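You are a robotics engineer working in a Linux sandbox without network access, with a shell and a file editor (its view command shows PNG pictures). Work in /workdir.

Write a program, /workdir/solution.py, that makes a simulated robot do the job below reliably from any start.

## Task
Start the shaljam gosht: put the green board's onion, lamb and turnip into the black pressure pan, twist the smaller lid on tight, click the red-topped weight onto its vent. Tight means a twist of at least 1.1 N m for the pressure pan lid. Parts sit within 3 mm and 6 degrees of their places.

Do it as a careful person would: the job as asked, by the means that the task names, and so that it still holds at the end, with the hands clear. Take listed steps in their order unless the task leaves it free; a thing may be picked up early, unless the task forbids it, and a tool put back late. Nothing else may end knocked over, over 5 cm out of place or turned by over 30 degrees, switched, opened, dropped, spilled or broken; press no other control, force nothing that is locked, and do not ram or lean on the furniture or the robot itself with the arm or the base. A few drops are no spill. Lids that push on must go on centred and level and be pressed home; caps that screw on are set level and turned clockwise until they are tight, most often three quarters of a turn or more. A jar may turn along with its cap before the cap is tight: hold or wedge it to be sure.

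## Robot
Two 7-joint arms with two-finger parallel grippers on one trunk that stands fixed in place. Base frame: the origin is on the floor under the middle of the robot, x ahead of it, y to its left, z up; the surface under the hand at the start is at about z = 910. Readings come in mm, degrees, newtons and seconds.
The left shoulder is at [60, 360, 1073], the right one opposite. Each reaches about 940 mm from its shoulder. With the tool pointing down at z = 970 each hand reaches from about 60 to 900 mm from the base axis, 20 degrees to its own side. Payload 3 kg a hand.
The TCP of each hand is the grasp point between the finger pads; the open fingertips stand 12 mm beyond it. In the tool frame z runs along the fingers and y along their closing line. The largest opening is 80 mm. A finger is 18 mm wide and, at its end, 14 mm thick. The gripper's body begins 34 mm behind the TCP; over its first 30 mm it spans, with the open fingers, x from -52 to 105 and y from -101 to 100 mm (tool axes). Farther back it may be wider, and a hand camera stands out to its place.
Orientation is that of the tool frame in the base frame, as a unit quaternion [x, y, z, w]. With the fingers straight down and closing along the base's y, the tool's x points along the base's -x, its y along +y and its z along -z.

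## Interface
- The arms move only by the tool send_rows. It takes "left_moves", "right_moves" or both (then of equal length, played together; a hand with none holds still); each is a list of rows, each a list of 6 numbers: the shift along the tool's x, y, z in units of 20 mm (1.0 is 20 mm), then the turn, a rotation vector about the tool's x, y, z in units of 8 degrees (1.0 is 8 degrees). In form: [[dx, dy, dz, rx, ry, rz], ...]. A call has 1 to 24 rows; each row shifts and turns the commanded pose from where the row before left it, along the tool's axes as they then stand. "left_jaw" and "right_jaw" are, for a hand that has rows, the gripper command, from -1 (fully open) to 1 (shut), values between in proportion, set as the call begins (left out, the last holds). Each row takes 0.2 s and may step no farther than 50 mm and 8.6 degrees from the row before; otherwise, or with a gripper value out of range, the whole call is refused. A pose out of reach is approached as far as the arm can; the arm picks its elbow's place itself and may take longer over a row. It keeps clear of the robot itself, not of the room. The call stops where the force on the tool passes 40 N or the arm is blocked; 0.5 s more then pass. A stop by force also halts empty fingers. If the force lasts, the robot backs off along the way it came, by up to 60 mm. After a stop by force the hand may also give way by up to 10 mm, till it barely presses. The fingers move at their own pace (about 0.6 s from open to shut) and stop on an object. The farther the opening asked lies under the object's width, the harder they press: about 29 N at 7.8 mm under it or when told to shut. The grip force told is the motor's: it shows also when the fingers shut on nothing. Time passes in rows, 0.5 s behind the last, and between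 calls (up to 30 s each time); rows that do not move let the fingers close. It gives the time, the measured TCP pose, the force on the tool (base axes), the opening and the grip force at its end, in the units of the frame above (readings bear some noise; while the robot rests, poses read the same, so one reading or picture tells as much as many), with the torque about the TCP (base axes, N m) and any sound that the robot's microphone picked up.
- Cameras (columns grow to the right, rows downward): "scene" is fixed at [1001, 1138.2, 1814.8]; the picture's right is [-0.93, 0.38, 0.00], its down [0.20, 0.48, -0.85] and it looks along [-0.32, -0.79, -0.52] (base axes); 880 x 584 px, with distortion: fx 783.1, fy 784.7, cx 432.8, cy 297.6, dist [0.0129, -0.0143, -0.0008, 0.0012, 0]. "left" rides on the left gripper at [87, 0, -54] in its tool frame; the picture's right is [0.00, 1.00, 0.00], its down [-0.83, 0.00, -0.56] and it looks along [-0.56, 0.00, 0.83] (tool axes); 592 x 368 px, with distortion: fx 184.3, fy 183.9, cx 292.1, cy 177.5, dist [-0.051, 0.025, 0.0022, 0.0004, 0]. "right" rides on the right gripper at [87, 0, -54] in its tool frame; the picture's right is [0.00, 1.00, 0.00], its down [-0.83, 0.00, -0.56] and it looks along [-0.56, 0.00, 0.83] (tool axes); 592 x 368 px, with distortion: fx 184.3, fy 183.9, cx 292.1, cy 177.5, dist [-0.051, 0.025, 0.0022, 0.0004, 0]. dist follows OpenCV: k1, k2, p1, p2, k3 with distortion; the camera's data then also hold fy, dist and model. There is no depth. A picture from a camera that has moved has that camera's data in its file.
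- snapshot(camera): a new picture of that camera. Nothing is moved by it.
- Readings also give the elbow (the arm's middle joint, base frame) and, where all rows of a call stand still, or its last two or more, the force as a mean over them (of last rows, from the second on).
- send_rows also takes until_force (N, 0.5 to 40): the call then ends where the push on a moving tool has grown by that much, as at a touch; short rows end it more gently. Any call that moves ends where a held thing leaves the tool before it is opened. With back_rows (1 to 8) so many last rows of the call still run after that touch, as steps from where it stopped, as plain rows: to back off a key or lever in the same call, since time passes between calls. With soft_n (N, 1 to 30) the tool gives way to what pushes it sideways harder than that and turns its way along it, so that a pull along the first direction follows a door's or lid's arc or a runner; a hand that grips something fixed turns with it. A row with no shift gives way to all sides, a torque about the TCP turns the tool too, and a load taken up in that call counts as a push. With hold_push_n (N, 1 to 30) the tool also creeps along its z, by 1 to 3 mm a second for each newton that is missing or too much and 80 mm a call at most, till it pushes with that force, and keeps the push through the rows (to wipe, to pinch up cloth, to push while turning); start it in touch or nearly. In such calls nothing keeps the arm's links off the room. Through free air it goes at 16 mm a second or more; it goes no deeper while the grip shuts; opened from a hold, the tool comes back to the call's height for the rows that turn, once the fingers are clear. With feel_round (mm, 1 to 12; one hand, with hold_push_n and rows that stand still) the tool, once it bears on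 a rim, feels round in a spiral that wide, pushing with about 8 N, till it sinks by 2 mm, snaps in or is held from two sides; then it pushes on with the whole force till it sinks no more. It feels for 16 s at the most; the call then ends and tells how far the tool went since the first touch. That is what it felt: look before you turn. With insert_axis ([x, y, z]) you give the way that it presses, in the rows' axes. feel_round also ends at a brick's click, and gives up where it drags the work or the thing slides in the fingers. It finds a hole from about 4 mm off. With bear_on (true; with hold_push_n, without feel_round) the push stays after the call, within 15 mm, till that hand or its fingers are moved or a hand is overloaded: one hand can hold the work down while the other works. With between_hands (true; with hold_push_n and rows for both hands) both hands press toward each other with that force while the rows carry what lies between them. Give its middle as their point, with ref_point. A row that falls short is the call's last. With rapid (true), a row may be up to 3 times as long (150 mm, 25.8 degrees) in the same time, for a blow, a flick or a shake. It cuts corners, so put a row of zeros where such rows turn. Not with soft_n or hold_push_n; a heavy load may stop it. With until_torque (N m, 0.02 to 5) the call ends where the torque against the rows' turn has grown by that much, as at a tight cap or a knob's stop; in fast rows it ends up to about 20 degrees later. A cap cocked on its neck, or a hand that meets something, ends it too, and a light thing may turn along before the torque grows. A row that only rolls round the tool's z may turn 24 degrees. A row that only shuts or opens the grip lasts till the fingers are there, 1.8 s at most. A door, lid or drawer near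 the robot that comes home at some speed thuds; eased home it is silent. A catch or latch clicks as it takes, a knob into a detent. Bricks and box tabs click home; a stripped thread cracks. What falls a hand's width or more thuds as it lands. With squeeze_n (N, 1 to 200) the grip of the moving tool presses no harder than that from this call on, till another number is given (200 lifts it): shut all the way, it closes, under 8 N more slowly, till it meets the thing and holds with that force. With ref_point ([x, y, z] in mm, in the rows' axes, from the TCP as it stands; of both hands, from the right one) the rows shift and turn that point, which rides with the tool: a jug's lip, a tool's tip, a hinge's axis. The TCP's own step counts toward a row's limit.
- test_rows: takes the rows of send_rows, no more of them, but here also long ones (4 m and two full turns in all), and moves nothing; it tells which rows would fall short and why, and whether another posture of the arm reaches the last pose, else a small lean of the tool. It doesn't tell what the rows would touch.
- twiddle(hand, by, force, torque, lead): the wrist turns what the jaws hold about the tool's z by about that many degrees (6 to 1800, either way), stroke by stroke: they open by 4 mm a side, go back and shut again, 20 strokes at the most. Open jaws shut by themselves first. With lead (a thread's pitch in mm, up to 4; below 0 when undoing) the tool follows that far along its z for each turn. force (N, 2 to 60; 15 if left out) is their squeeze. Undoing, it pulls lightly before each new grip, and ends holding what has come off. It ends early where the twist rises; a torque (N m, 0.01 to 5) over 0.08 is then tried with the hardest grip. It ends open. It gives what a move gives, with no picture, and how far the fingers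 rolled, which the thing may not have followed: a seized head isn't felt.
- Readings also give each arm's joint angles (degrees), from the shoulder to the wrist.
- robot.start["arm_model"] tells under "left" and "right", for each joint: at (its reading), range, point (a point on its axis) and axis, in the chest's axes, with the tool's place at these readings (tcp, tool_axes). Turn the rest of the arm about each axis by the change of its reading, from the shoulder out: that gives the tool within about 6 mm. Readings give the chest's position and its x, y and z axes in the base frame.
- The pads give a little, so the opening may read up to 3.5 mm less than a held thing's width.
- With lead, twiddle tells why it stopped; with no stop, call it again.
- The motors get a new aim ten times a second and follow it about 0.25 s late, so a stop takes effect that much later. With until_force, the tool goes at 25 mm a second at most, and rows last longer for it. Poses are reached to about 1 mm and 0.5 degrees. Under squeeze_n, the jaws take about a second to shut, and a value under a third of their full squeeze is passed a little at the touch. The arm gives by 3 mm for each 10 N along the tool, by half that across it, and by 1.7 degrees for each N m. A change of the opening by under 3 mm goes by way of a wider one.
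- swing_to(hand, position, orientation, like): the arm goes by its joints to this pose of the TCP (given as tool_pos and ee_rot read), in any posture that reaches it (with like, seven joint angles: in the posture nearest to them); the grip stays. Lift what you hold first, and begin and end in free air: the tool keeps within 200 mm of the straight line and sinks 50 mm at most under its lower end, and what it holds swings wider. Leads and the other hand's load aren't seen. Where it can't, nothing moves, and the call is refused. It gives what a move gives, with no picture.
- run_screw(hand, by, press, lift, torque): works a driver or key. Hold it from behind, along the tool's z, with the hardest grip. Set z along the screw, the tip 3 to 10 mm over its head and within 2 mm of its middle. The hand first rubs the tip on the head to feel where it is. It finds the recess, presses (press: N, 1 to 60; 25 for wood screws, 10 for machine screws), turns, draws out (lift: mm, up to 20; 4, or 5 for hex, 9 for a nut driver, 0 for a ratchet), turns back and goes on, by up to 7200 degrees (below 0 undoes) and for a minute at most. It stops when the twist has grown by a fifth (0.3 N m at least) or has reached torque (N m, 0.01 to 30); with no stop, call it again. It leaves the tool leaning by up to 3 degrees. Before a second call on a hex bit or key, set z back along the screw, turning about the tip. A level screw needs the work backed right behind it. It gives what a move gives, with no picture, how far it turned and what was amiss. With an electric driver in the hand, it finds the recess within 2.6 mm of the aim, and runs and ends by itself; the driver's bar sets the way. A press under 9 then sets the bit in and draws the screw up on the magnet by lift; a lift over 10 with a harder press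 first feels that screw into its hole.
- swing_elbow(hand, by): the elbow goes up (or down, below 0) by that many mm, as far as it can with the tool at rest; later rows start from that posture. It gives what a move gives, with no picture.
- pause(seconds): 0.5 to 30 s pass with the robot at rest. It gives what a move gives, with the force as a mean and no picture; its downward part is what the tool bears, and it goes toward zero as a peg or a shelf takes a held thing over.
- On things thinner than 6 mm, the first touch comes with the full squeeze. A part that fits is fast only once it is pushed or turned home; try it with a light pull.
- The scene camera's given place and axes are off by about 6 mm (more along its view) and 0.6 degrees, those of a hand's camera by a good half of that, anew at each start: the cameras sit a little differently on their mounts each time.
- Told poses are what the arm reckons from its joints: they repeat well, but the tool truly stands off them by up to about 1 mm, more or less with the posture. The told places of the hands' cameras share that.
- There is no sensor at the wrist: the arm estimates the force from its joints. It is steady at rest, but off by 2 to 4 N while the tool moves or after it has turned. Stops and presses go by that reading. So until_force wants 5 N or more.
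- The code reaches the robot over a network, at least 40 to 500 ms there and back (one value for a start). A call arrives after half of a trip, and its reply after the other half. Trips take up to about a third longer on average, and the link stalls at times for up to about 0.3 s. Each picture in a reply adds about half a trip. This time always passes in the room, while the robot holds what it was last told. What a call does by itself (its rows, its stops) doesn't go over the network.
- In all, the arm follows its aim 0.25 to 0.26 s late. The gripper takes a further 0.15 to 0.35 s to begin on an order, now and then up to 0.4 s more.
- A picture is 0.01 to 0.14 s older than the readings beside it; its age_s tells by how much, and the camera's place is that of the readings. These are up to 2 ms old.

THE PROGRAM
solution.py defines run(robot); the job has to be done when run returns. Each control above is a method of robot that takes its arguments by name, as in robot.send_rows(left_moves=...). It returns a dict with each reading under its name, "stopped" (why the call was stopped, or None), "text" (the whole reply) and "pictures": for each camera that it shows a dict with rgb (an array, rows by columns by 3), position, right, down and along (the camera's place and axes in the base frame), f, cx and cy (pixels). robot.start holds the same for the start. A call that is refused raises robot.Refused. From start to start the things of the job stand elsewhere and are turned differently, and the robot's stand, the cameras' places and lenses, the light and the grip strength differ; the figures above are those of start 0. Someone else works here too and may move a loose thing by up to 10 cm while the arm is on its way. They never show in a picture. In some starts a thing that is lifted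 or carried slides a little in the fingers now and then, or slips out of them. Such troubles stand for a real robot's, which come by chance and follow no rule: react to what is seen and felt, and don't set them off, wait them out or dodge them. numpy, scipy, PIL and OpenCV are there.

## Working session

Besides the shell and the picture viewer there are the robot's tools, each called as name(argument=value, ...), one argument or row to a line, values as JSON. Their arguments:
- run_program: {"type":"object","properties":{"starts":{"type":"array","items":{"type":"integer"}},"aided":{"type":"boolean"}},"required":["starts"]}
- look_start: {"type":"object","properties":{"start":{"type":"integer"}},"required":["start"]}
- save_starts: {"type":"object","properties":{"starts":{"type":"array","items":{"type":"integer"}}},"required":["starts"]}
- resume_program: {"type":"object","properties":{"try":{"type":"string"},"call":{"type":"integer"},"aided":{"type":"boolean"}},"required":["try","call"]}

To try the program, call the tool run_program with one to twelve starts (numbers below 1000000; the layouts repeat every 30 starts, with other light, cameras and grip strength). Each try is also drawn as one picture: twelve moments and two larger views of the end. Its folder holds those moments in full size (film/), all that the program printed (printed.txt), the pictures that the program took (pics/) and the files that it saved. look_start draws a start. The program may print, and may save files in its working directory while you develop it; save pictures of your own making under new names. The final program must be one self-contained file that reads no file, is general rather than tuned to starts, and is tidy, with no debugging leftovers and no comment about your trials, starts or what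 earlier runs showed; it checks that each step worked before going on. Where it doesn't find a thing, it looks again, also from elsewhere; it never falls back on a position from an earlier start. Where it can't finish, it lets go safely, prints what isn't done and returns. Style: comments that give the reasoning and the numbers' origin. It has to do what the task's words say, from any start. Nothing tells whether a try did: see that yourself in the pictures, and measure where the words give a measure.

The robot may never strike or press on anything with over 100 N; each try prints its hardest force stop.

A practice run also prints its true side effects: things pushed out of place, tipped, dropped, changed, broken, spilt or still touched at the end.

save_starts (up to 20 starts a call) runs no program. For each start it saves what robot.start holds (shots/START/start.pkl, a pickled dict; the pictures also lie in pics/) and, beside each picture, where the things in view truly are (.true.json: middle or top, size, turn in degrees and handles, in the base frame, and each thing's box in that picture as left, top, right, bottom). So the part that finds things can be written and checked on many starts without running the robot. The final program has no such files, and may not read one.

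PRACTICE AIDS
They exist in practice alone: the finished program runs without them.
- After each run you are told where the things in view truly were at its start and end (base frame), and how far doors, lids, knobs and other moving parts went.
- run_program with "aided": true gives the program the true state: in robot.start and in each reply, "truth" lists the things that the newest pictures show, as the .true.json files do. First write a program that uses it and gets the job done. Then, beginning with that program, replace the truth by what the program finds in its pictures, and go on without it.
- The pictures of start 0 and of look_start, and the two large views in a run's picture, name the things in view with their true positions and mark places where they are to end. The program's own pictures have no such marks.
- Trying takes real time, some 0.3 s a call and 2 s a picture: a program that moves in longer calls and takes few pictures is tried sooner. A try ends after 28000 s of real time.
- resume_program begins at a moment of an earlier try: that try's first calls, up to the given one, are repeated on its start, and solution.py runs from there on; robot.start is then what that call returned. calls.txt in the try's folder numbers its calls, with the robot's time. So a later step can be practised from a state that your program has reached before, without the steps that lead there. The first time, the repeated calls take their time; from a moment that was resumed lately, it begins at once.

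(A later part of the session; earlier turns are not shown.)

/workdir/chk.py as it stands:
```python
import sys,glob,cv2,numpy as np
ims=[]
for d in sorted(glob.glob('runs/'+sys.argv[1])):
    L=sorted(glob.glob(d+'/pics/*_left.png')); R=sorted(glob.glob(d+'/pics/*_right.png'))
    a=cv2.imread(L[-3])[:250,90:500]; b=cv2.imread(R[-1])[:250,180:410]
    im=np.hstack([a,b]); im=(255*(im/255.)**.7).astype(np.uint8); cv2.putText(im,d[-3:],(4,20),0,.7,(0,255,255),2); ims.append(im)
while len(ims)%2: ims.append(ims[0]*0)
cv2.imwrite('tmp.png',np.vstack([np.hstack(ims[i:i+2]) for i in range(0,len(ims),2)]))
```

View /workdir/tmp.png

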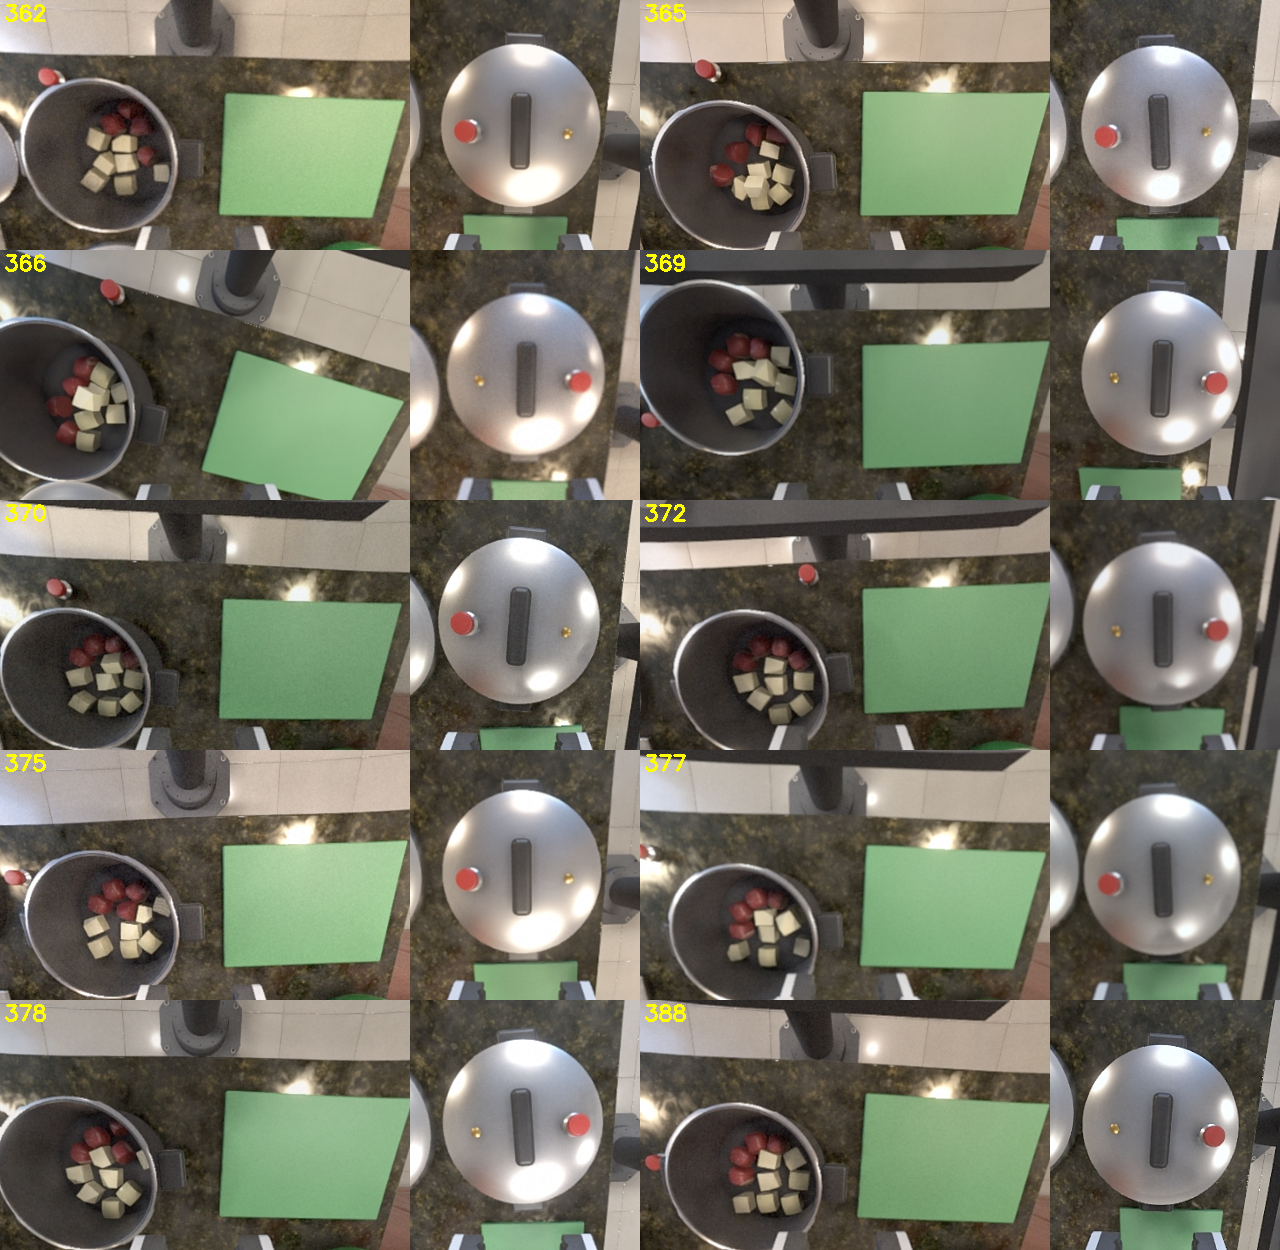

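run_program(
  starts=[5010,5011,5013,5014,5017,5018,5021,5023,5024,5026],
)

```text
start 5010: the program ran to its end; ended at 562 s after 282 calls; force stops 0; side effects: none; picture: runs/031_start5010/film.png
truly, at the start (base frame, mm): black pressure pan middle [517.0, -99.0, 958.0], turned 87.0 degrees; onion wedge middle [426.0, 332.0, 932.0], turned -58.0 degrees; onion wedge middle [552.0, 308.0, 932.0], turned 8.0 degrees; onion wedge middle [610.0, 141.0, 928.0], turned -140.0 degrees; lamb morsel middle [486.0, 351.0, 932.0], turned 16.0 degrees; lamb morsel middle [408.0, 62.0, 923.0], turned -130.0 degrees; lamb morsel middle [375.0, 252.0, 924.0], turned 49.0 degrees; lamb morsel middle [495.0, 121.0, 932.0], turned -85.0 degrees; turnip cube middle [370.0, 351.0, 922.0], turned -178.0 degrees; turnip cube middle [557.0, 253.0, 931.0], turned -97.0 degrees; turnip cube middle [557.0, 187.0, 930.0], turned -82.0 degrees; turnip cube middle [382.0, -24.0, 922.0], turned -167.0 degrees; pressure pan lid middle [485.0, -409.0, 937.0], turned 130.0 degrees; vent weight middle [378.0, -125.0, 926.0], turned -162.0 degrees; green prep board middle [495.0, 220.0, 914.0], turned -90.0 degrees; scrap bowl middle [705.0, 305.0, 944.0], turned -90.0 degrees
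truly, at the end (base frame, mm): black pressure pan middle [516.0, -99.0, 958.0], turned 86.0 degrees; lamb morsel middle [467.0, -149.0, 926.0], turned 40.0 degrees; lamb morsel middle [471.0, -103.0, 927.0], turned 45.0 degrees; lamb morsel middle [517.0, -126.0, 929.0], turned -52.0 degrees; turnip cube middle [541.0, -165.0, 928.0], turned -111.0 degrees; turnip cube middle [494.0, -87.0, 929.0], turned -79.0 degrees; turnip cube middle [529.0, -97.0, 926.0], turned -89.0 degrees; turnip cube middle [563.0, -132.0, 927.0], turned 117.0 degrees; pressure pan lid middle [516.0, -99.0, 1020.0], turned 87.0 degrees; vent weight middle [461.0, -95.0, 1037.0], turned -161.0 degrees; front left knob middle [660.0, -400.0, 930.0], turned to 0.0 degrees (shut 0.0, open 240.0); green prep board middle [495.0, 220.0, 914.0], turned -90.0 degrees; back left knob middle [660.0, -510.0, 930.0], turned to 0.0 degrees (shut 0.0, open 240.0); onion end middle [684.0, 305.0, 929.0], turned 29.0 degrees; scrap bowl middle [705.0, 305.0, 944.0], turned -90.0 degrees; onion end middle [705.0, 281.0, 930.0], turned -90.0 degrees
truly, parts that move: whistle weight slides from 0 (shut) to 6 (open) mm: -0 at the start, -0 to -0 on the way, -0 at the end; front left knob turns from 0 (shut) to 240 (open) degrees: 0 at the start, 0 to 0 on the way, 0 at the end; back left knob turns from 0 (shut) to 240 (open) degrees: 0 at the start, 0 to 0 on the way, 0 at the end; top pan unit pan drawer slides from 0 (shut) to 475 (open) mm: 0 at the start, 0 to 0 on the way, 0 at the end
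11 pieces were let go in the pan, and none shows outside it.
The lid is tight: it took a twist of 2.1 N m.
The weight is on its vent.

start 5011: the program ran to its end; ended at 533 s after 285 calls; force stops 0; side effects: none; picture: runs/031_start5011/film.png
truly, at the start (base frame, mm): black pressure pan middle [559.0, -96.0, 958.0], turned -86.0 degrees; onion wedge middle [447.0, 334.0, 932.0], turned -143.0 degrees; onion wedge middle [652.0, 47.0, 923.0], turned -176.0 degrees; onion wedge middle [663.0, 186.0, 928.0], turned 57.0 degrees; lamb morsel middle [482.0, 281.0, 932.0], turned 152.0 degrees; lamb morsel middle [640.0, 316.0, 932.0], turned 76.0 degrees; lamb morsel middle [464.0, 201.0, 933.0], turned -25.0 degrees; lamb morsel middle [549.0, 116.0, 932.0], turned -84.0 degrees; turnip cube middle [540.0, 314.0, 931.0], turned 106.0 degrees; turnip cube middle [608.0, 248.0, 931.0], turned -95.0 degrees; turnip cube middle [610.0, 183.0, 930.0], turned -81.0 degrees; turnip cube middle [547.0, 189.0, 931.0], turned 92.0 degrees; pressure pan lid middle [546.0, -394.0, 937.0], turned -7.0 degrees; vent weight middle [426.0, -122.0, 926.0], turned -3.0 degrees; green prep board middle [547.0, 214.0, 914.0], turned -89.0 degrees; onion end middle [734.0, 305.0, 929.0], turned 29.0 degrees
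truly, at the end (base frame, mm): black pressure pan middle [557.0, -97.0, 958.0], turned -87.0 degrees; onion wedge middle [548.0, -80.0, 928.0], turned -149.0 degrees; onion wedge middle [569.0, -45.0, 956.0], turned -106.0 degrees; lamb morsel middle [512.0, -84.0, 928.0], turned 176.0 degrees; lamb morsel middle [537.0, -132.0, 928.0], turned -24.0 degrees; lamb morsel middle [510.0, -114.0, 928.0], turned -156.0 degrees; turnip cube middle [583.0, -142.0, 928.0], turned 1.0 degrees; turnip cube middle [572.0, -99.0, 926.0], turned -73.0 degrees; turnip cube middle [608.0, -137.0, 935.0], turned 99.0 degrees; pressure pan lid middle [557.0, -97.0, 1020.0], turned 94.0 degrees; vent weight middle [502.0, -100.0, 1037.0], turned -1.0 degrees; green prep board middle [547.0, 214.0, 914.0], turned -89.0 degrees; front left knob middle [710.0, -400.0, 930.0], turned to 0.0 degrees (shut 0.0, open 240.0); back left knob middle [710.0, -510.0, 930.0], turned to 0.0 degrees (shut 0.0, open 240.0); onion end middle [734.0, 305.0, 929.0], turned 29.0 degrees; scrap bowl middle [755.0, 305.0, 944.0], turned -90.0 degrees
truly, parts that move: front left knob turns from 0 (shut) to 240 (open) degrees: 0 at the start, 0 to 0 on the way, 0 at the end; whistle weight slides from 0 (shut) to 6 (open) mm: -0 at the start, -0 to -0 on the way, -0 at the end; back left knob turns from 0 (shut) to 240 (open) degrees: 0 at the start, 0 to 0 on the way, 0 at the end; top pan unit pan drawer slides from 0 (shut) to 475 (open) mm: 0 at the start, 0 to 0 on the way, 0 at the end
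11 pieces were let go in the pan, and none shows outside it.
The lid is tight: it took a twist of 1.8 N m.
The weight is on its vent.

start 5013: the program ran to its end; ended at 523 s after 281 calls; force stops 0; side effects: none; picture: runs/031_start5013/film.png
truly, at the start (base frame, mm): black pressure pan middle [550.0, -75.0, 958.0], turned -90.0 degrees; onion wedge middle [416.0, 320.0, 923.0], turned 179.0 degrees; onion wedge middle [659.0, 180.0, 928.0], turned -35.0 degrees; onion wedge middle [552.0, 239.0, 932.0], turned -59.0 degrees; lamb morsel middle [463.0, 303.0, 932.0], turned -2.0 degrees; lamb morsel middle [430.0, 205.0, 927.0], turned 99.0 degrees; lamb morsel middle [504.0, 182.0, 933.0], turned 173.0 degrees; lamb morsel middle [420.0, 44.0, 923.0], turned 178.0 degrees; turnip cube middle [530.0, 356.0, 931.0], turned 30.0 degrees; turnip cube middle [607.0, 253.0, 931.0], turned -97.0 degrees; turnip cube middle [607.0, 187.0, 930.0], turned -82.0 degrees; turnip cube middle [483.0, 54.0, 924.0], turned 2.0 degrees; pressure pan lid middle [567.0, -399.0, 937.0], turned -17.0 degrees; vent weight middle [568.0, -242.0, 926.0], turned 123.0 degrees; green prep board middle [545.0, 220.0, 914.0], turned -90.0 degrees; onion end middle [734.0, 305.0, 929.0], turned 29.0 degrees
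truly, at the end (base frame, mm): black pressure pan middle [548.0, -75.0, 958.0], turned -91.0 degrees; onion wedge middle [527.0, -54.0, 928.0], turned 114.0 degrees; lamb morsel middle [502.0, -87.0, 928.0], turned 28.0 degrees; lamb morsel middle [481.0, -52.0, 927.0], turned -39.0 degrees; lamb morsel middle [522.0, -115.0, 929.0], turned 54.0 degrees; turnip cube middle [590.0, -133.0, 928.0], turned 13.0 degrees; turnip cube middle [561.0, -72.0, 926.0], turned -78.0 degrees; turnip cube middle [552.0, -115.0, 929.0], turned 11.0 degrees; pressure pan lid middle [548.0, -75.0, 1020.0], turned -91.0 degrees; vent weight middle [603.0, -75.0, 1037.0], turned 105.0 degrees; green prep board middle [545.0, 220.0, 914.0], turned -90.0 degrees; front left knob middle [710.0, -400.0, 930.0], turned to 0.0 degrees (shut 0.0, open 240.0); back left knob middle [710.0, -510.0, 930.0], turned to 0.0 degrees (shut 0.0, open 240.0); onion end middle [734.0, 305.0, 929.0], turned 29.0 degrees; scrap bowl middle [755.0, 305.0, 944.0], turned -90.0 degrees; oven mode dial middle [393.0, -530.0, 816.0], turned to 0.0 degrees (shut 0.0, open 270.0)
truly, parts that move: front left knob turns from 0 (shut) to 240 (open) degrees: 0 at the start, 0 to 0 on the way, 0 at the end; whistle weight slides from 0 (shut) to 6 (open) mm: -0 at the start, -0 to -0 on the way, -0 at the end; back left knob turns from 0 (shut) to 240 (open) degrees: 0 at the start, 0 to 0 on the way, 0 at the end; top pan unit pan drawer slides from 0 (shut) to 475 (open) mm: 0 at the start, 0 to 0 on the way, 0 at the end; oven mode dial turns from 0 (shut) to 270 (open) degrees: 0 at the start, 0 to 0 on the way, 0 at the end
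11 pieces were let go in the pan, and none shows outside it.
The lid is tight: it took a twist of 1.8 N m.
The weight is on its vent.

start 5014: the program ran to its end; ended at 519 s after 284 calls; force stops 0; side effects: none; picture: runs/031_start5014/film.png
truly, at the start (base frame, mm): black pressure pan middle [505.0, -164.0, 958.0], turned -90.0 degrees; onion wedge middle [398.0, 190.0, 932.0], turned 47.0 degrees; onion wedge middle [453.0, 171.0, 932.0], turned 91.0 degrees; onion wedge middle [380.0, 10.0, 928.0], turned 56.0 degrees; lamb morsel middle [367.0, 255.0, 923.0], turned 62.0 degrees; lamb morsel middle [443.0, 109.0, 932.0], turned -23.0 degrees; lamb morsel middle [379.0, 86.0, 928.0], turned 57.0 degrees; lamb morsel middle [495.0, 21.0, 932.0], turned -85.0 degrees; turnip cube middle [555.0, 253.0, 931.0], turned 51.0 degrees; turnip cube middle [557.0, 153.0, 931.0], turned -97.0 degrees; turnip cube middle [557.0, 87.0, 930.0], turned -82.0 degrees; turnip cube middle [473.0, 231.0, 931.0], turned -162.0 degrees; pressure pan lid middle [480.0, -480.0, 937.0], turned 175.0 degrees; vent weight middle [382.0, -145.0, 926.0], turned 91.0 degrees; scrap bowl middle [705.0, 205.0, 944.0], turned -90.0 degrees; green prep board middle [495.0, 120.0, 914.0], turned -90.0 degrees
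truly, at the end (base frame, mm): black pressure pan middle [503.0, -163.0, 958.0], turned -90.0 degrees; lamb morsel middle [491.0, -142.0, 927.0], turned -12.0 degrees; lamb morsel middle [459.0, -209.0, 928.0], turned -17.0 degrees; lamb morsel middle [460.0, -150.0, 929.0], turned -7.0 degrees; lamb morsel middle [506.0, -200.0, 926.0], turned -97.0 degrees; turnip cube middle [536.0, -194.0, 927.0], turned 81.0 degrees; turnip cube middle [480.0, -184.0, 929.0], turned 87.0 degrees; turnip cube middle [518.0, -163.0, 926.0], turned -81.0 degrees; turnip cube middle [529.0, -229.0, 928.0], turned 17.0 degrees; pressure pan lid middle [503.0, -163.0, 1020.0], turned -90.0 degrees; vent weight middle [558.0, -164.0, 1037.0], turned 91.0 degrees; front left knob middle [660.0, -500.0, 930.0], turned to 0.0 degrees (shut 0.0, open 240.0); back left knob middle [660.0, -610.0, 930.0], turned to 0.0 degrees (shut 0.0, open 240.0); onion end middle [684.0, 205.0, 929.0], turned 29.0 degrees; green prep board middle [495.0, 120.0, 914.0], turned -90.0 degrees; scrap bowl middle [705.0, 205.0, 944.0], turned -90.0 degrees
truly, parts that move: front left knob turns from 0 (shut) to 240 (open) degrees: 0 at the start, 0 to 0 on the way, 0 at the end; whistle weight slides from 0 (shut) to 6 (open) mm: -0 at the start, -0 to -0 on the way, -0 at the end; back left knob turns from 0 (shut) to 240 (open) degrees: 0 at the start, 0 to 0 on the way, 0 at the end; top pan unit pan drawer slides from 0 (shut) to 475 (open) mm: 0 at the start, 0 to 0 on the way, 0 at the end
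11 pieces were let go in the pan, and none shows outside it.
The lid is tight: it took a twist of 1.9 N m.
The weight is on its vent.

start 5017: the program ran to its end; ended at 600 s after 273 calls; force stops 0; side effects: none; picture: runs/031_start5017/film.png
truly, at the start (base frame, mm): black pressure pan middle [453.0, -14.0, 958.0], turned -94.0 degrees; onion wedge middle [329.0, 211.0, 928.0], turned 40.0 degrees; onion wedge middle [366.0, 278.0, 932.0], turned -145.0 degrees; onion wedge middle [559.0, 205.0, 929.0], turned -32.0 degrees; lamb morsel middle [359.0, 398.0, 932.0], turned 0.0 degrees; lamb morsel middle [555.0, 148.0, 929.0], turned -9.0 degrees; lamb morsel middle [445.0, 238.0, 933.0], turned -100.0 degrees; lamb morsel middle [445.0, 171.0, 932.0], turned -85.0 degrees; turnip cube middle [556.0, 390.0, 928.0], turned -83.0 degrees; turnip cube middle [507.0, 303.0, 931.0], turned -97.0 degrees; turnip cube middle [507.0, 237.0, 930.0], turned -82.0 degrees; turnip cube middle [450.0, 357.0, 931.0], turned -71.0 degrees; pressure pan lid middle [438.0, -322.0, 937.0], turned 34.0 degrees; vent weight middle [315.0, 13.0, 926.0], turned 74.0 degrees; whistle weight middle [745.0, -50.0, 973.0], slid to -0.0 (shut 0.0, open 6.0); scrap bowl middle [655.0, 355.0, 944.0], turned -90.0 degrees
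truly, at the end (base frame, mm): black pressure pan middle [453.0, -13.0, 958.0], turned -95.0 degrees; lamb morsel middle [407.0, -2.0, 928.0], turned 37.0 degrees; lamb morsel middle [434.0, -48.0, 928.0], turned -128.0 degrees; lamb morsel middle [394.0, -56.0, 926.0], turned 115.0 degrees; turnip cube middle [442.0, 0.0, 928.0], turned -101.0 degrees; turnip cube middle [509.0, -60.0, 928.0], turned -121.0 degrees; turnip cube middle [477.0, -17.0, 926.0], turned -91.0 degrees; turnip cube middle [464.0, -61.0, 927.0], turned -174.0 degrees; pressure pan lid middle [453.0, -13.0, 1020.0], turned 85.0 degrees; vent weight middle [398.0, -8.0, 1037.0], turned 73.0 degrees; back left knob middle [610.0, -460.0, 930.0], turned to 0.0 degrees (shut 0.0, open 240.0); front left knob middle [610.0, -350.0, 930.0], turned to 0.0 degrees (shut 0.0, open 240.0); green prep board middle [445.0, 270.0, 914.0], turned -90.0 degrees; onion end middle [634.0, 355.0, 929.0], turned 29.0 degrees; scrap bowl middle [655.0, 355.0, 944.0], turned -90.0 degrees; onion end middle [655.0, 378.0, 930.0], turned -11.0 degrees
truly, parts that move: whistle weight slides from 0 (shut) to 6 (open) mm: -0 at the start, -0 to -0 on the way, -0 at the end; front left knob turns from 0 (shut) to 240 (open) degrees: 0 at the start, 0 to 0 on the way, 0 at the end; back left knob turns from 0 (shut) to 240 (open) degrees: 0 at the start, 0 to 0 on the way, 0 at the end; top pan unit pan drawer slides from 0 (shut) to 475 (open) mm: 0 at the start, 0 to 0 on the way, 0 at the end
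11 pieces were let go in the pan, and none shows outside it.
The lid is tight: it took a twist of 1.7 N m.
The weight is on its vent.

start 5018: the program ran to its end; ended at 569 s after 273 calls; force stops 0; side effects: none; picture: runs/031_start5018/film.png
truly, at the start (base frame, mm): black pressure pan middle [600.0, 25.0, 958.0], turned -90.0 degrees; onion wedge middle [475.0, 177.0, 923.0], turned 76.0 degrees; onion wedge middle [602.0, 275.0, 932.0], turned -71.0 degrees; onion wedge middle [465.0, 235.0, 923.0], turned -84.0 degrees; lamb morsel middle [574.0, 459.0, 932.0], turned -153.0 degrees; lamb morsel middle [512.0, 315.0, 932.0], turned -83.0 degrees; lamb morsel middle [531.0, 187.0, 933.0], turned 98.0 degrees; lamb morsel middle [595.0, 221.0, 932.0], turned -85.0 degrees; turnip cube middle [658.0, 437.0, 931.0], turned -146.0 degrees; turnip cube middle [657.0, 353.0, 931.0], turned -97.0 degrees; turnip cube middle [657.0, 287.0, 930.0], turned -82.0 degrees; turnip cube middle [712.0, 187.0, 926.0], turned -62.0 degrees; pressure pan lid middle [555.0, -262.0, 937.0], turned 147.0 degrees; vent weight middle [470.0, -29.0, 926.0], turned 138.0 degrees; green prep board middle [595.0, 320.0, 914.0], turned -90.0 degrees; scrap bowl middle [805.0, 405.0, 944.0], turned -90.0 degrees
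truly, at the end (base frame, mm): black pressure pan middle [600.0, 25.0, 958.0], turned -91.0 degrees; onion wedge middle [608.0, 20.0, 929.0], turned -120.0 degrees; lamb morsel middle [552.0, 8.0, 928.0], turned -177.0 degrees; lamb morsel middle [553.0, 41.0, 929.0], turned 168.0 degrees; lamb morsel middle [575.0, -18.0, 928.0], turned -118.0 degrees; turnip cube middle [608.0, -22.0, 927.0], turned 105.0 degrees; turnip cube middle [649.0, -23.0, 928.0], turned -60.0 degrees; turnip cube middle [578.0, 30.0, 929.0], turned -114.0 degrees; pressure pan lid middle [600.0, 25.0, 1020.0], turned 90.0 degrees; vent weight middle [545.0, 26.0, 1037.0], turned 137.0 degrees; green prep board middle [595.0, 320.0, 914.0], turned -90.0 degrees; oven mode dial middle [443.0, -430.0, 816.0], turned to 0.0 degrees (shut 0.0, open 270.0); back left knob middle [760.0, -410.0, 930.0], turned to 0.0 degrees (shut 0.0, open 240.0); front left knob middle [760.0, -300.0, 930.0], turned to 0.0 degrees (shut 0.0, open 240.0); onion end middle [784.0, 405.0, 929.0], turned 29.0 degrees; scrap bowl middle [805.0, 405.0, 944.0], turned -90.0 degrees
truly, parts that move: front left knob turns from 0 (shut) to 240 (open) degrees: 0 at the start, 0 to 0 on the way, 0 at the end; whistle weight slides from 0 (shut) to 6 (open) mm: -0 at the start, -0 to -0 on the way, -0 at the end; back left knob turns from 0 (shut) to 240 (open) degrees: 0 at the start, 0 to 0 on the way, 0 at the end; oven mode dial turns from 0 (shut) to 270 (open) degrees: 0 at the start, 0 to 0 on the way, 0 at the end; top pan unit pan drawer slides from 0 (shut) to 475 (open) mm: 0 at the start, 0 to 0 on the way, 0 at the end
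11 pieces were let go in the pan, and none shows outside it.
The lid is tight: it took a twist of 1.8 N m.
The weight is on its vent.

start 5021: the program ran to its end; ended at 558 s after 286 calls; force stops 0; side effects: none; picture: runs/031_start5021/film.png
truly, at the start (base frame, mm): black pressure pan middle [633.0, -75.0, 958.0], turned -92.0 degrees; onion wedge middle [503.0, 170.0, 932.0], turned 34.0 degrees; onion wedge middle [718.0, 335.0, 923.0], turned -76.0 degrees; onion wedge middle [528.0, 106.0, 932.0], turned 179.0 degrees; lamb morsel middle [567.0, 341.0, 932.0], turned 112.0 degrees; lamb morsel middle [505.0, 351.0, 932.0], turned -118.0 degrees; lamb morsel middle [472.0, 29.0, 924.0], turned -103.0 degrees; lamb morsel middle [595.0, 121.0, 932.0], turned -85.0 degrees; turnip cube middle [511.0, 278.0, 931.0], turned -159.0 degrees; turnip cube middle [657.0, 253.0, 931.0], turned -97.0 degrees; turnip cube middle [657.0, 187.0, 930.0], turned -82.0 degrees; turnip cube middle [709.0, 129.0, 927.0], turned -70.0 degrees; pressure pan lid middle [607.0, -320.0, 937.0], turned 89.0 degrees; vent weight middle [493.0, -133.0, 926.0], turned -69.0 degrees; green prep board middle [595.0, 220.0, 914.0], turned -90.0 degrees; front left knob middle [760.0, -400.0, 930.0], turned to 0.0 degrees (shut 0.0, open 240.0)
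truly, at the end (base frame, mm): black pressure pan middle [631.0, -76.0, 958.0], turned -92.0 degrees; onion wedge middle [680.0, -76.0, 928.0], turned 2.0 degrees; onion wedge middle [620.0, -51.0, 929.0], turned -153.0 degrees; lamb morsel middle [583.0, -59.0, 928.0], turned 169.0 degrees; lamb morsel middle [585.0, -92.0, 928.0], turned -151.0 degrees; turnip cube middle [605.0, -118.0, 927.0], turned -123.0 degrees; turnip cube middle [641.0, -121.0, 927.0], turned 172.0 degrees; turnip cube middle [680.0, -116.0, 928.0], turned -11.0 degrees; turnip cube middle [639.0, -81.0, 927.0], turned -61.0 degrees; pressure pan lid middle [631.0, -76.0, 1020.0], turned 88.0 degrees; vent weight middle [576.0, -74.0, 1037.0], turned -68.0 degrees; green prep board middle [595.0, 220.0, 914.0], turned -90.0 degrees; front left knob middle [760.0, -400.0, 930.0], turned to 0.0 degrees (shut 0.0, open 240.0); oven mode dial middle [443.0, -530.0, 816.0], turned to 0.0 degrees (shut 0.0, open 270.0); back left knob middle [760.0, -510.0, 930.0], turned to 0.0 degrees (shut 0.0, open 240.0); onion end middle [784.0, 305.0, 929.0], turned 29.0 degrees
truly, parts that move: front left knob turns from 0 (shut) to 240 (open) degrees: 0 at the start, 0 to 0 on the way, 0 at the end; whistle weight slides from 0 (shut) to 6 (open) mm: -0 at the start, -0 to -0 on the way, -0 at the end; back left knob turns from 0 (shut) to 240 (open) degrees: 0 at the start, 0 to 0 on the way, 0 at the end; oven mode dial turns from 0 (shut) to 270 (open) degrees: 0 at the start, 0 to 0 on the way, 0 at the end; top pan unit pan drawer slides from 0 (shut) to 475 (open) mm: 0 at the start, 0 to 0 on the way, 0 at the end
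11 pieces were let go in the pan, and none shows outside it.
The lid is tight: it took a twist of 1.7 N m.
The weight is on its vent.

start 5023: the program ran to its end; ended at 541 s after 291 calls; force stops 0; side effects: none; picture: runs/031_start5023/film.png
truly, at the start (base frame, mm): black pressure pan middle [500.0, 25.0, 958.0], turned -90.0 degrees; onion wedge middle [428.0, 201.0, 932.0], turned 85.0 degrees; onion wedge middle [374.0, 403.0, 923.0], turned -6.0 degrees; onion wedge middle [371.0, 166.0, 923.0], turned -40.0 degrees; lamb morsel middle [412.0, 301.0, 932.0], turned -164.0 degrees; lamb morsel middle [597.0, 242.0, 932.0], turned -11.0 degrees; lamb morsel middle [495.0, 445.0, 933.0], turned -86.0 degrees; lamb morsel middle [500.0, 238.0, 932.0], turned -84.0 degrees; turnip cube middle [591.0, 452.0, 931.0], turned -155.0 degrees; turnip cube middle [560.0, 371.0, 931.0], turned -96.0 degrees; turnip cube middle [561.0, 305.0, 930.0], turned -81.0 degrees; turnip cube middle [425.0, 391.0, 931.0], turned 172.0 degrees; pressure pan lid middle [457.0, -309.0, 937.0], turned 70.0 degrees; vent weight middle [370.0, 80.0, 926.0], turned -33.0 degrees; green prep board middle [498.0, 337.0, 914.0], turned -89.0 degrees; onion end middle [684.0, 405.0, 929.0], turned 29.0 degrees
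truly, at the end (base frame, mm): black pressure pan middle [498.0, 27.0, 958.0], turned -92.0 degrees; onion wedge middle [535.0, 24.0, 928.0], turned 2.0 degrees; lamb morsel middle [492.0, 41.0, 925.0], turned -62.0 degrees; lamb morsel middle [473.0, -13.0, 928.0], turned -130.0 degrees; lamb morsel middle [454.0, 45.0, 929.0], turned -23.0 degrees; lamb morsel middle [450.0, 11.0, 928.0], turned -150.0 degrees; turnip cube middle [542.0, -26.0, 928.0], turned -165.0 degrees; turnip cube middle [493.0, 11.0, 928.0], turned -76.0 degrees; turnip cube middle [505.0, -22.0, 927.0], turned 93.0 degrees; pressure pan lid middle [498.0, 27.0, 1020.0], turned 88.0 degrees; vent weight middle [443.0, 30.0, 1037.0], turned -35.0 degrees; green prep board middle [498.0, 337.0, 914.0], turned -89.0 degrees; back left knob middle [660.0, -410.0, 930.0], turned to 0.0 degrees (shut 0.0, open 240.0); onion end middle [684.0, 405.0, 929.0], turned 29.0 degrees; front left knob middle [660.0, -300.0, 930.0], turned to 0.0 degrees (shut 0.0, open 240.0); scrap bowl middle [705.0, 405.0, 944.0], turned -90.0 degrees
truly, parts that move: front left knob turns from 0 (shut) to 240 (open) degrees: 0 at the start, 0 to 0 on the way, 0 at the end; whistle weight slides from 0 (shut) to 6 (open) mm: -0 at the start, -0 to -0 on the way, -0 at the end; back left knob turns from 0 (shut) to 240 (open) degrees: 0 at the start, 0 to 0 on the way, 0 at the end; top pan unit pan drawer slides from 0 (shut) to 475 (open) mm: 0 at the start, 0 to 0 on the way, 0 at the end
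11 pieces were let go in the pan, and none shows outside it.
The lid is tight: it took a twist of 1.9 N m.
The weight is on its vent.

start 5024: the program ran to its end; ended at 502 s after 277 calls; force stops 0; side effects: none; picture: runs/031_start5024/film.png
truly, at the start (base frame, mm): black pressure pan middle [574.0, -109.0, 958.0], turned -89.0 degrees; onion wedge middle [536.0, 284.0, 932.0], turned 120.0 degrees; onion wedge middle [460.0, 241.0, 932.0], turned 101.0 degrees; onion wedge middle [633.0, 336.0, 932.0], turned -179.0 degrees; lamb morsel middle [481.0, 115.0, 932.0], turned 166.0 degrees; lamb morsel middle [535.0, 339.0, 932.0], turned 99.0 degrees; lamb morsel middle [421.0, 139.0, 924.0], turned 138.0 degrees; lamb morsel middle [554.0, 139.0, 932.0], turned -82.0 degrees; turnip cube middle [427.0, 350.0, 927.0], turned -8.0 degrees; turnip cube middle [609.0, 273.0, 931.0], turned -94.0 degrees; turnip cube middle [612.0, 208.0, 930.0], turned -79.0 degrees; turnip cube middle [670.0, 143.0, 926.0], turned -7.0 degrees; pressure pan lid middle [562.0, -373.0, 937.0], turned 10.0 degrees; vent weight middle [433.0, -171.0, 926.0], turned -89.0 degrees; green prep board middle [549.0, 237.0, 914.0], turned -87.0 degrees; onion end middle [734.0, 305.0, 929.0], turned 29.0 degrees
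truly, at the end (base frame, mm): black pressure pan middle [571.0, -109.0, 958.0], turned -89.0 degrees; lamb morsel middle [526.0, -128.0, 928.0], turned 14.0 degrees; lamb morsel middle [547.0, -151.0, 928.0], turned -113.0 degrees; turnip cube middle [577.0, -171.0, 927.0], turned -80.0 degrees; turnip cube middle [608.0, -146.0, 927.0], turned -130.0 degrees; turnip cube middle [581.0, -129.0, 928.0], turned -85.0 degrees; turnip cube middle [544.0, -101.0, 943.0], turned -15.0 degrees; pressure pan lid middle [571.0, -109.0, 1020.0], turned 92.0 degrees; vent weight middle [516.0, -111.0, 1037.0], turned -87.0 degrees; green prep board middle [549.0, 237.0, 914.0], turned -87.0 degrees; front left knob middle [710.0, -400.0, 930.0], turned to 0.0 degrees (shut 0.0, open 240.0); back left knob middle [710.0, -510.0, 930.0], turned to 0.0 degrees (shut 0.0, open 240.0); onion end middle [734.0, 305.0, 929.0], turned 29.0 degrees; scrap bowl middle [755.0, 305.0, 944.0], turned -90.0 degrees; oven mode dial middle [393.0, -530.0, 816.0], turned to 0.0 degrees (shut 0.0, open 270.0); onion end middle [755.0, 328.0, 930.0], turned -11.0 degrees
truly, parts that move: whistle weight slides from 0 (shut) to 6 (open) mm: -0 at the start, -0 to -0 on the way, -0 at the end; front left knob turns from 0 (shut) to 240 (open) degrees: 0 at the start, 0 to 0 on the way, 0 at the end; back left knob turns from 0 (shut) to 240 (open) degrees: 0 at the start, 0 to 0 on the way, 0 at the end; top pan unit pan drawer slides from 0 (shut) to 475 (open) mm: 0 at the start, 0 to 0 on the way, 0 at the end; oven mode dial turns from 0 (shut) to 270 (open) degrees: 0 at the start, 0 to 0 on the way, 0 at the end
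11 pieces were let go in the pan, and none shows outside it.
The lid is tight: it took a twist of 2.0 N m.
The weight is on its vent.

start 5026: the program ran to its end; ended at 556 s after 279 calls; force stops 0; side effects: none; picture: runs/031_start5026/film.png
truly, at the start (base frame, mm): black pressure pan middle [480.0, 38.0, 958.0], turned -90.0 degrees; onion wedge middle [562.0, 266.0, 923.0], turned 79.0 degrees; onion wedge middle [575.0, 439.0, 923.0], turned 102.0 degrees; onion wedge middle [526.0, 217.0, 932.0], turned -138.0 degrees; lamb morsel middle [445.0, 419.0, 932.0], turned -82.0 degrees; lamb morsel middle [432.0, 325.0, 932.0], turned -73.0 degrees; lamb morsel middle [437.0, 270.0, 933.0], turned 89.0 degrees; lamb morsel middle [445.0, 221.0, 932.0], turned -85.0 degrees; turnip cube middle [507.0, 353.0, 931.0], turned -97.0 degrees; turnip cube middle [507.0, 287.0, 930.0], turned -82.0 degrees; turnip cube middle [331.0, 219.0, 927.0], turned -55.0 degrees; pressure pan lid middle [423.0, -244.0, 937.0], turned -41.0 degrees; vent weight middle [340.0, 88.0, 926.0], turned 23.0 degrees; scrap bowl middle [655.0, 405.0, 944.0], turned -90.0 degrees; onion end middle [634.0, 405.0, 929.0], turned 29.0 degrees; onion end middle [655.0, 381.0, 930.0], turned -90.0 degrees
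truly, at the end (base frame, mm): black pressure pan middle [478.0, 38.0, 958.0], turned -90.0 degrees; onion wedge middle [462.0, 58.0, 928.0], turned 113.0 degrees; lamb morsel middle [434.0, 22.0, 928.0], turned -148.0 degrees; lamb morsel middle [427.0, 59.0, 928.0], turned -19.0 degrees; turnip cube middle [518.0, -17.0, 928.0], turned -26.0 degrees; turnip cube middle [491.0, 33.0, 929.0], turned -168.0 degrees; turnip cube middle [503.0, 10.0, 928.0], turned -79.0 degrees; turnip cube middle [453.0, -2.0, 927.0], turned -37.0 degrees; pressure pan lid middle [478.0, 38.0, 1020.0], turned -90.0 degrees; vent weight middle [533.0, 39.0, 1037.0], turned 21.0 degrees; green prep board middle [445.0, 320.0, 914.0], turned -90.0 degrees; back left knob middle [610.0, -410.0, 930.0], turned to 0.0 degrees (shut 0.0, open 240.0); onion end middle [634.0, 403.0, 928.0], turned 30.0 degrees; scrap bowl middle [655.0, 404.0, 944.0], turned -89.0 degrees; front left knob middle [610.0, -300.0, 930.0], turned to 0.0 degrees (shut 0.0, open 240.0); onion end middle [655.0, 427.0, 930.0], turned -10.0 degrees
truly, parts that move: front left knob turns from 0 (shut) to 240 (open) degrees: 0 at the start, 0 to 0 on the way, 0 at the end; whistle weight slides from 0 (shut) to 6 (open) mm: -0 at the start, -0 to -0 on the way, -0 at the end; back left knob turns from 0 (shut) to 240 (open) degrees: 0 at the start, 0 to 0 on the way, 0 at the end; top pan unit pan drawer slides from 0 (shut) to 475 (open) mm: 0 at the start, 0 to 0 on the way, 0 at the end
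11 pieces were let go in the pan, and none shows outside it.
The lid is tight: it took a twist of 1.9 N m.
The weight is on its vent.
```

```bash
cd /workdir && python chk.py '031_*'
```

```text
(no output)
```

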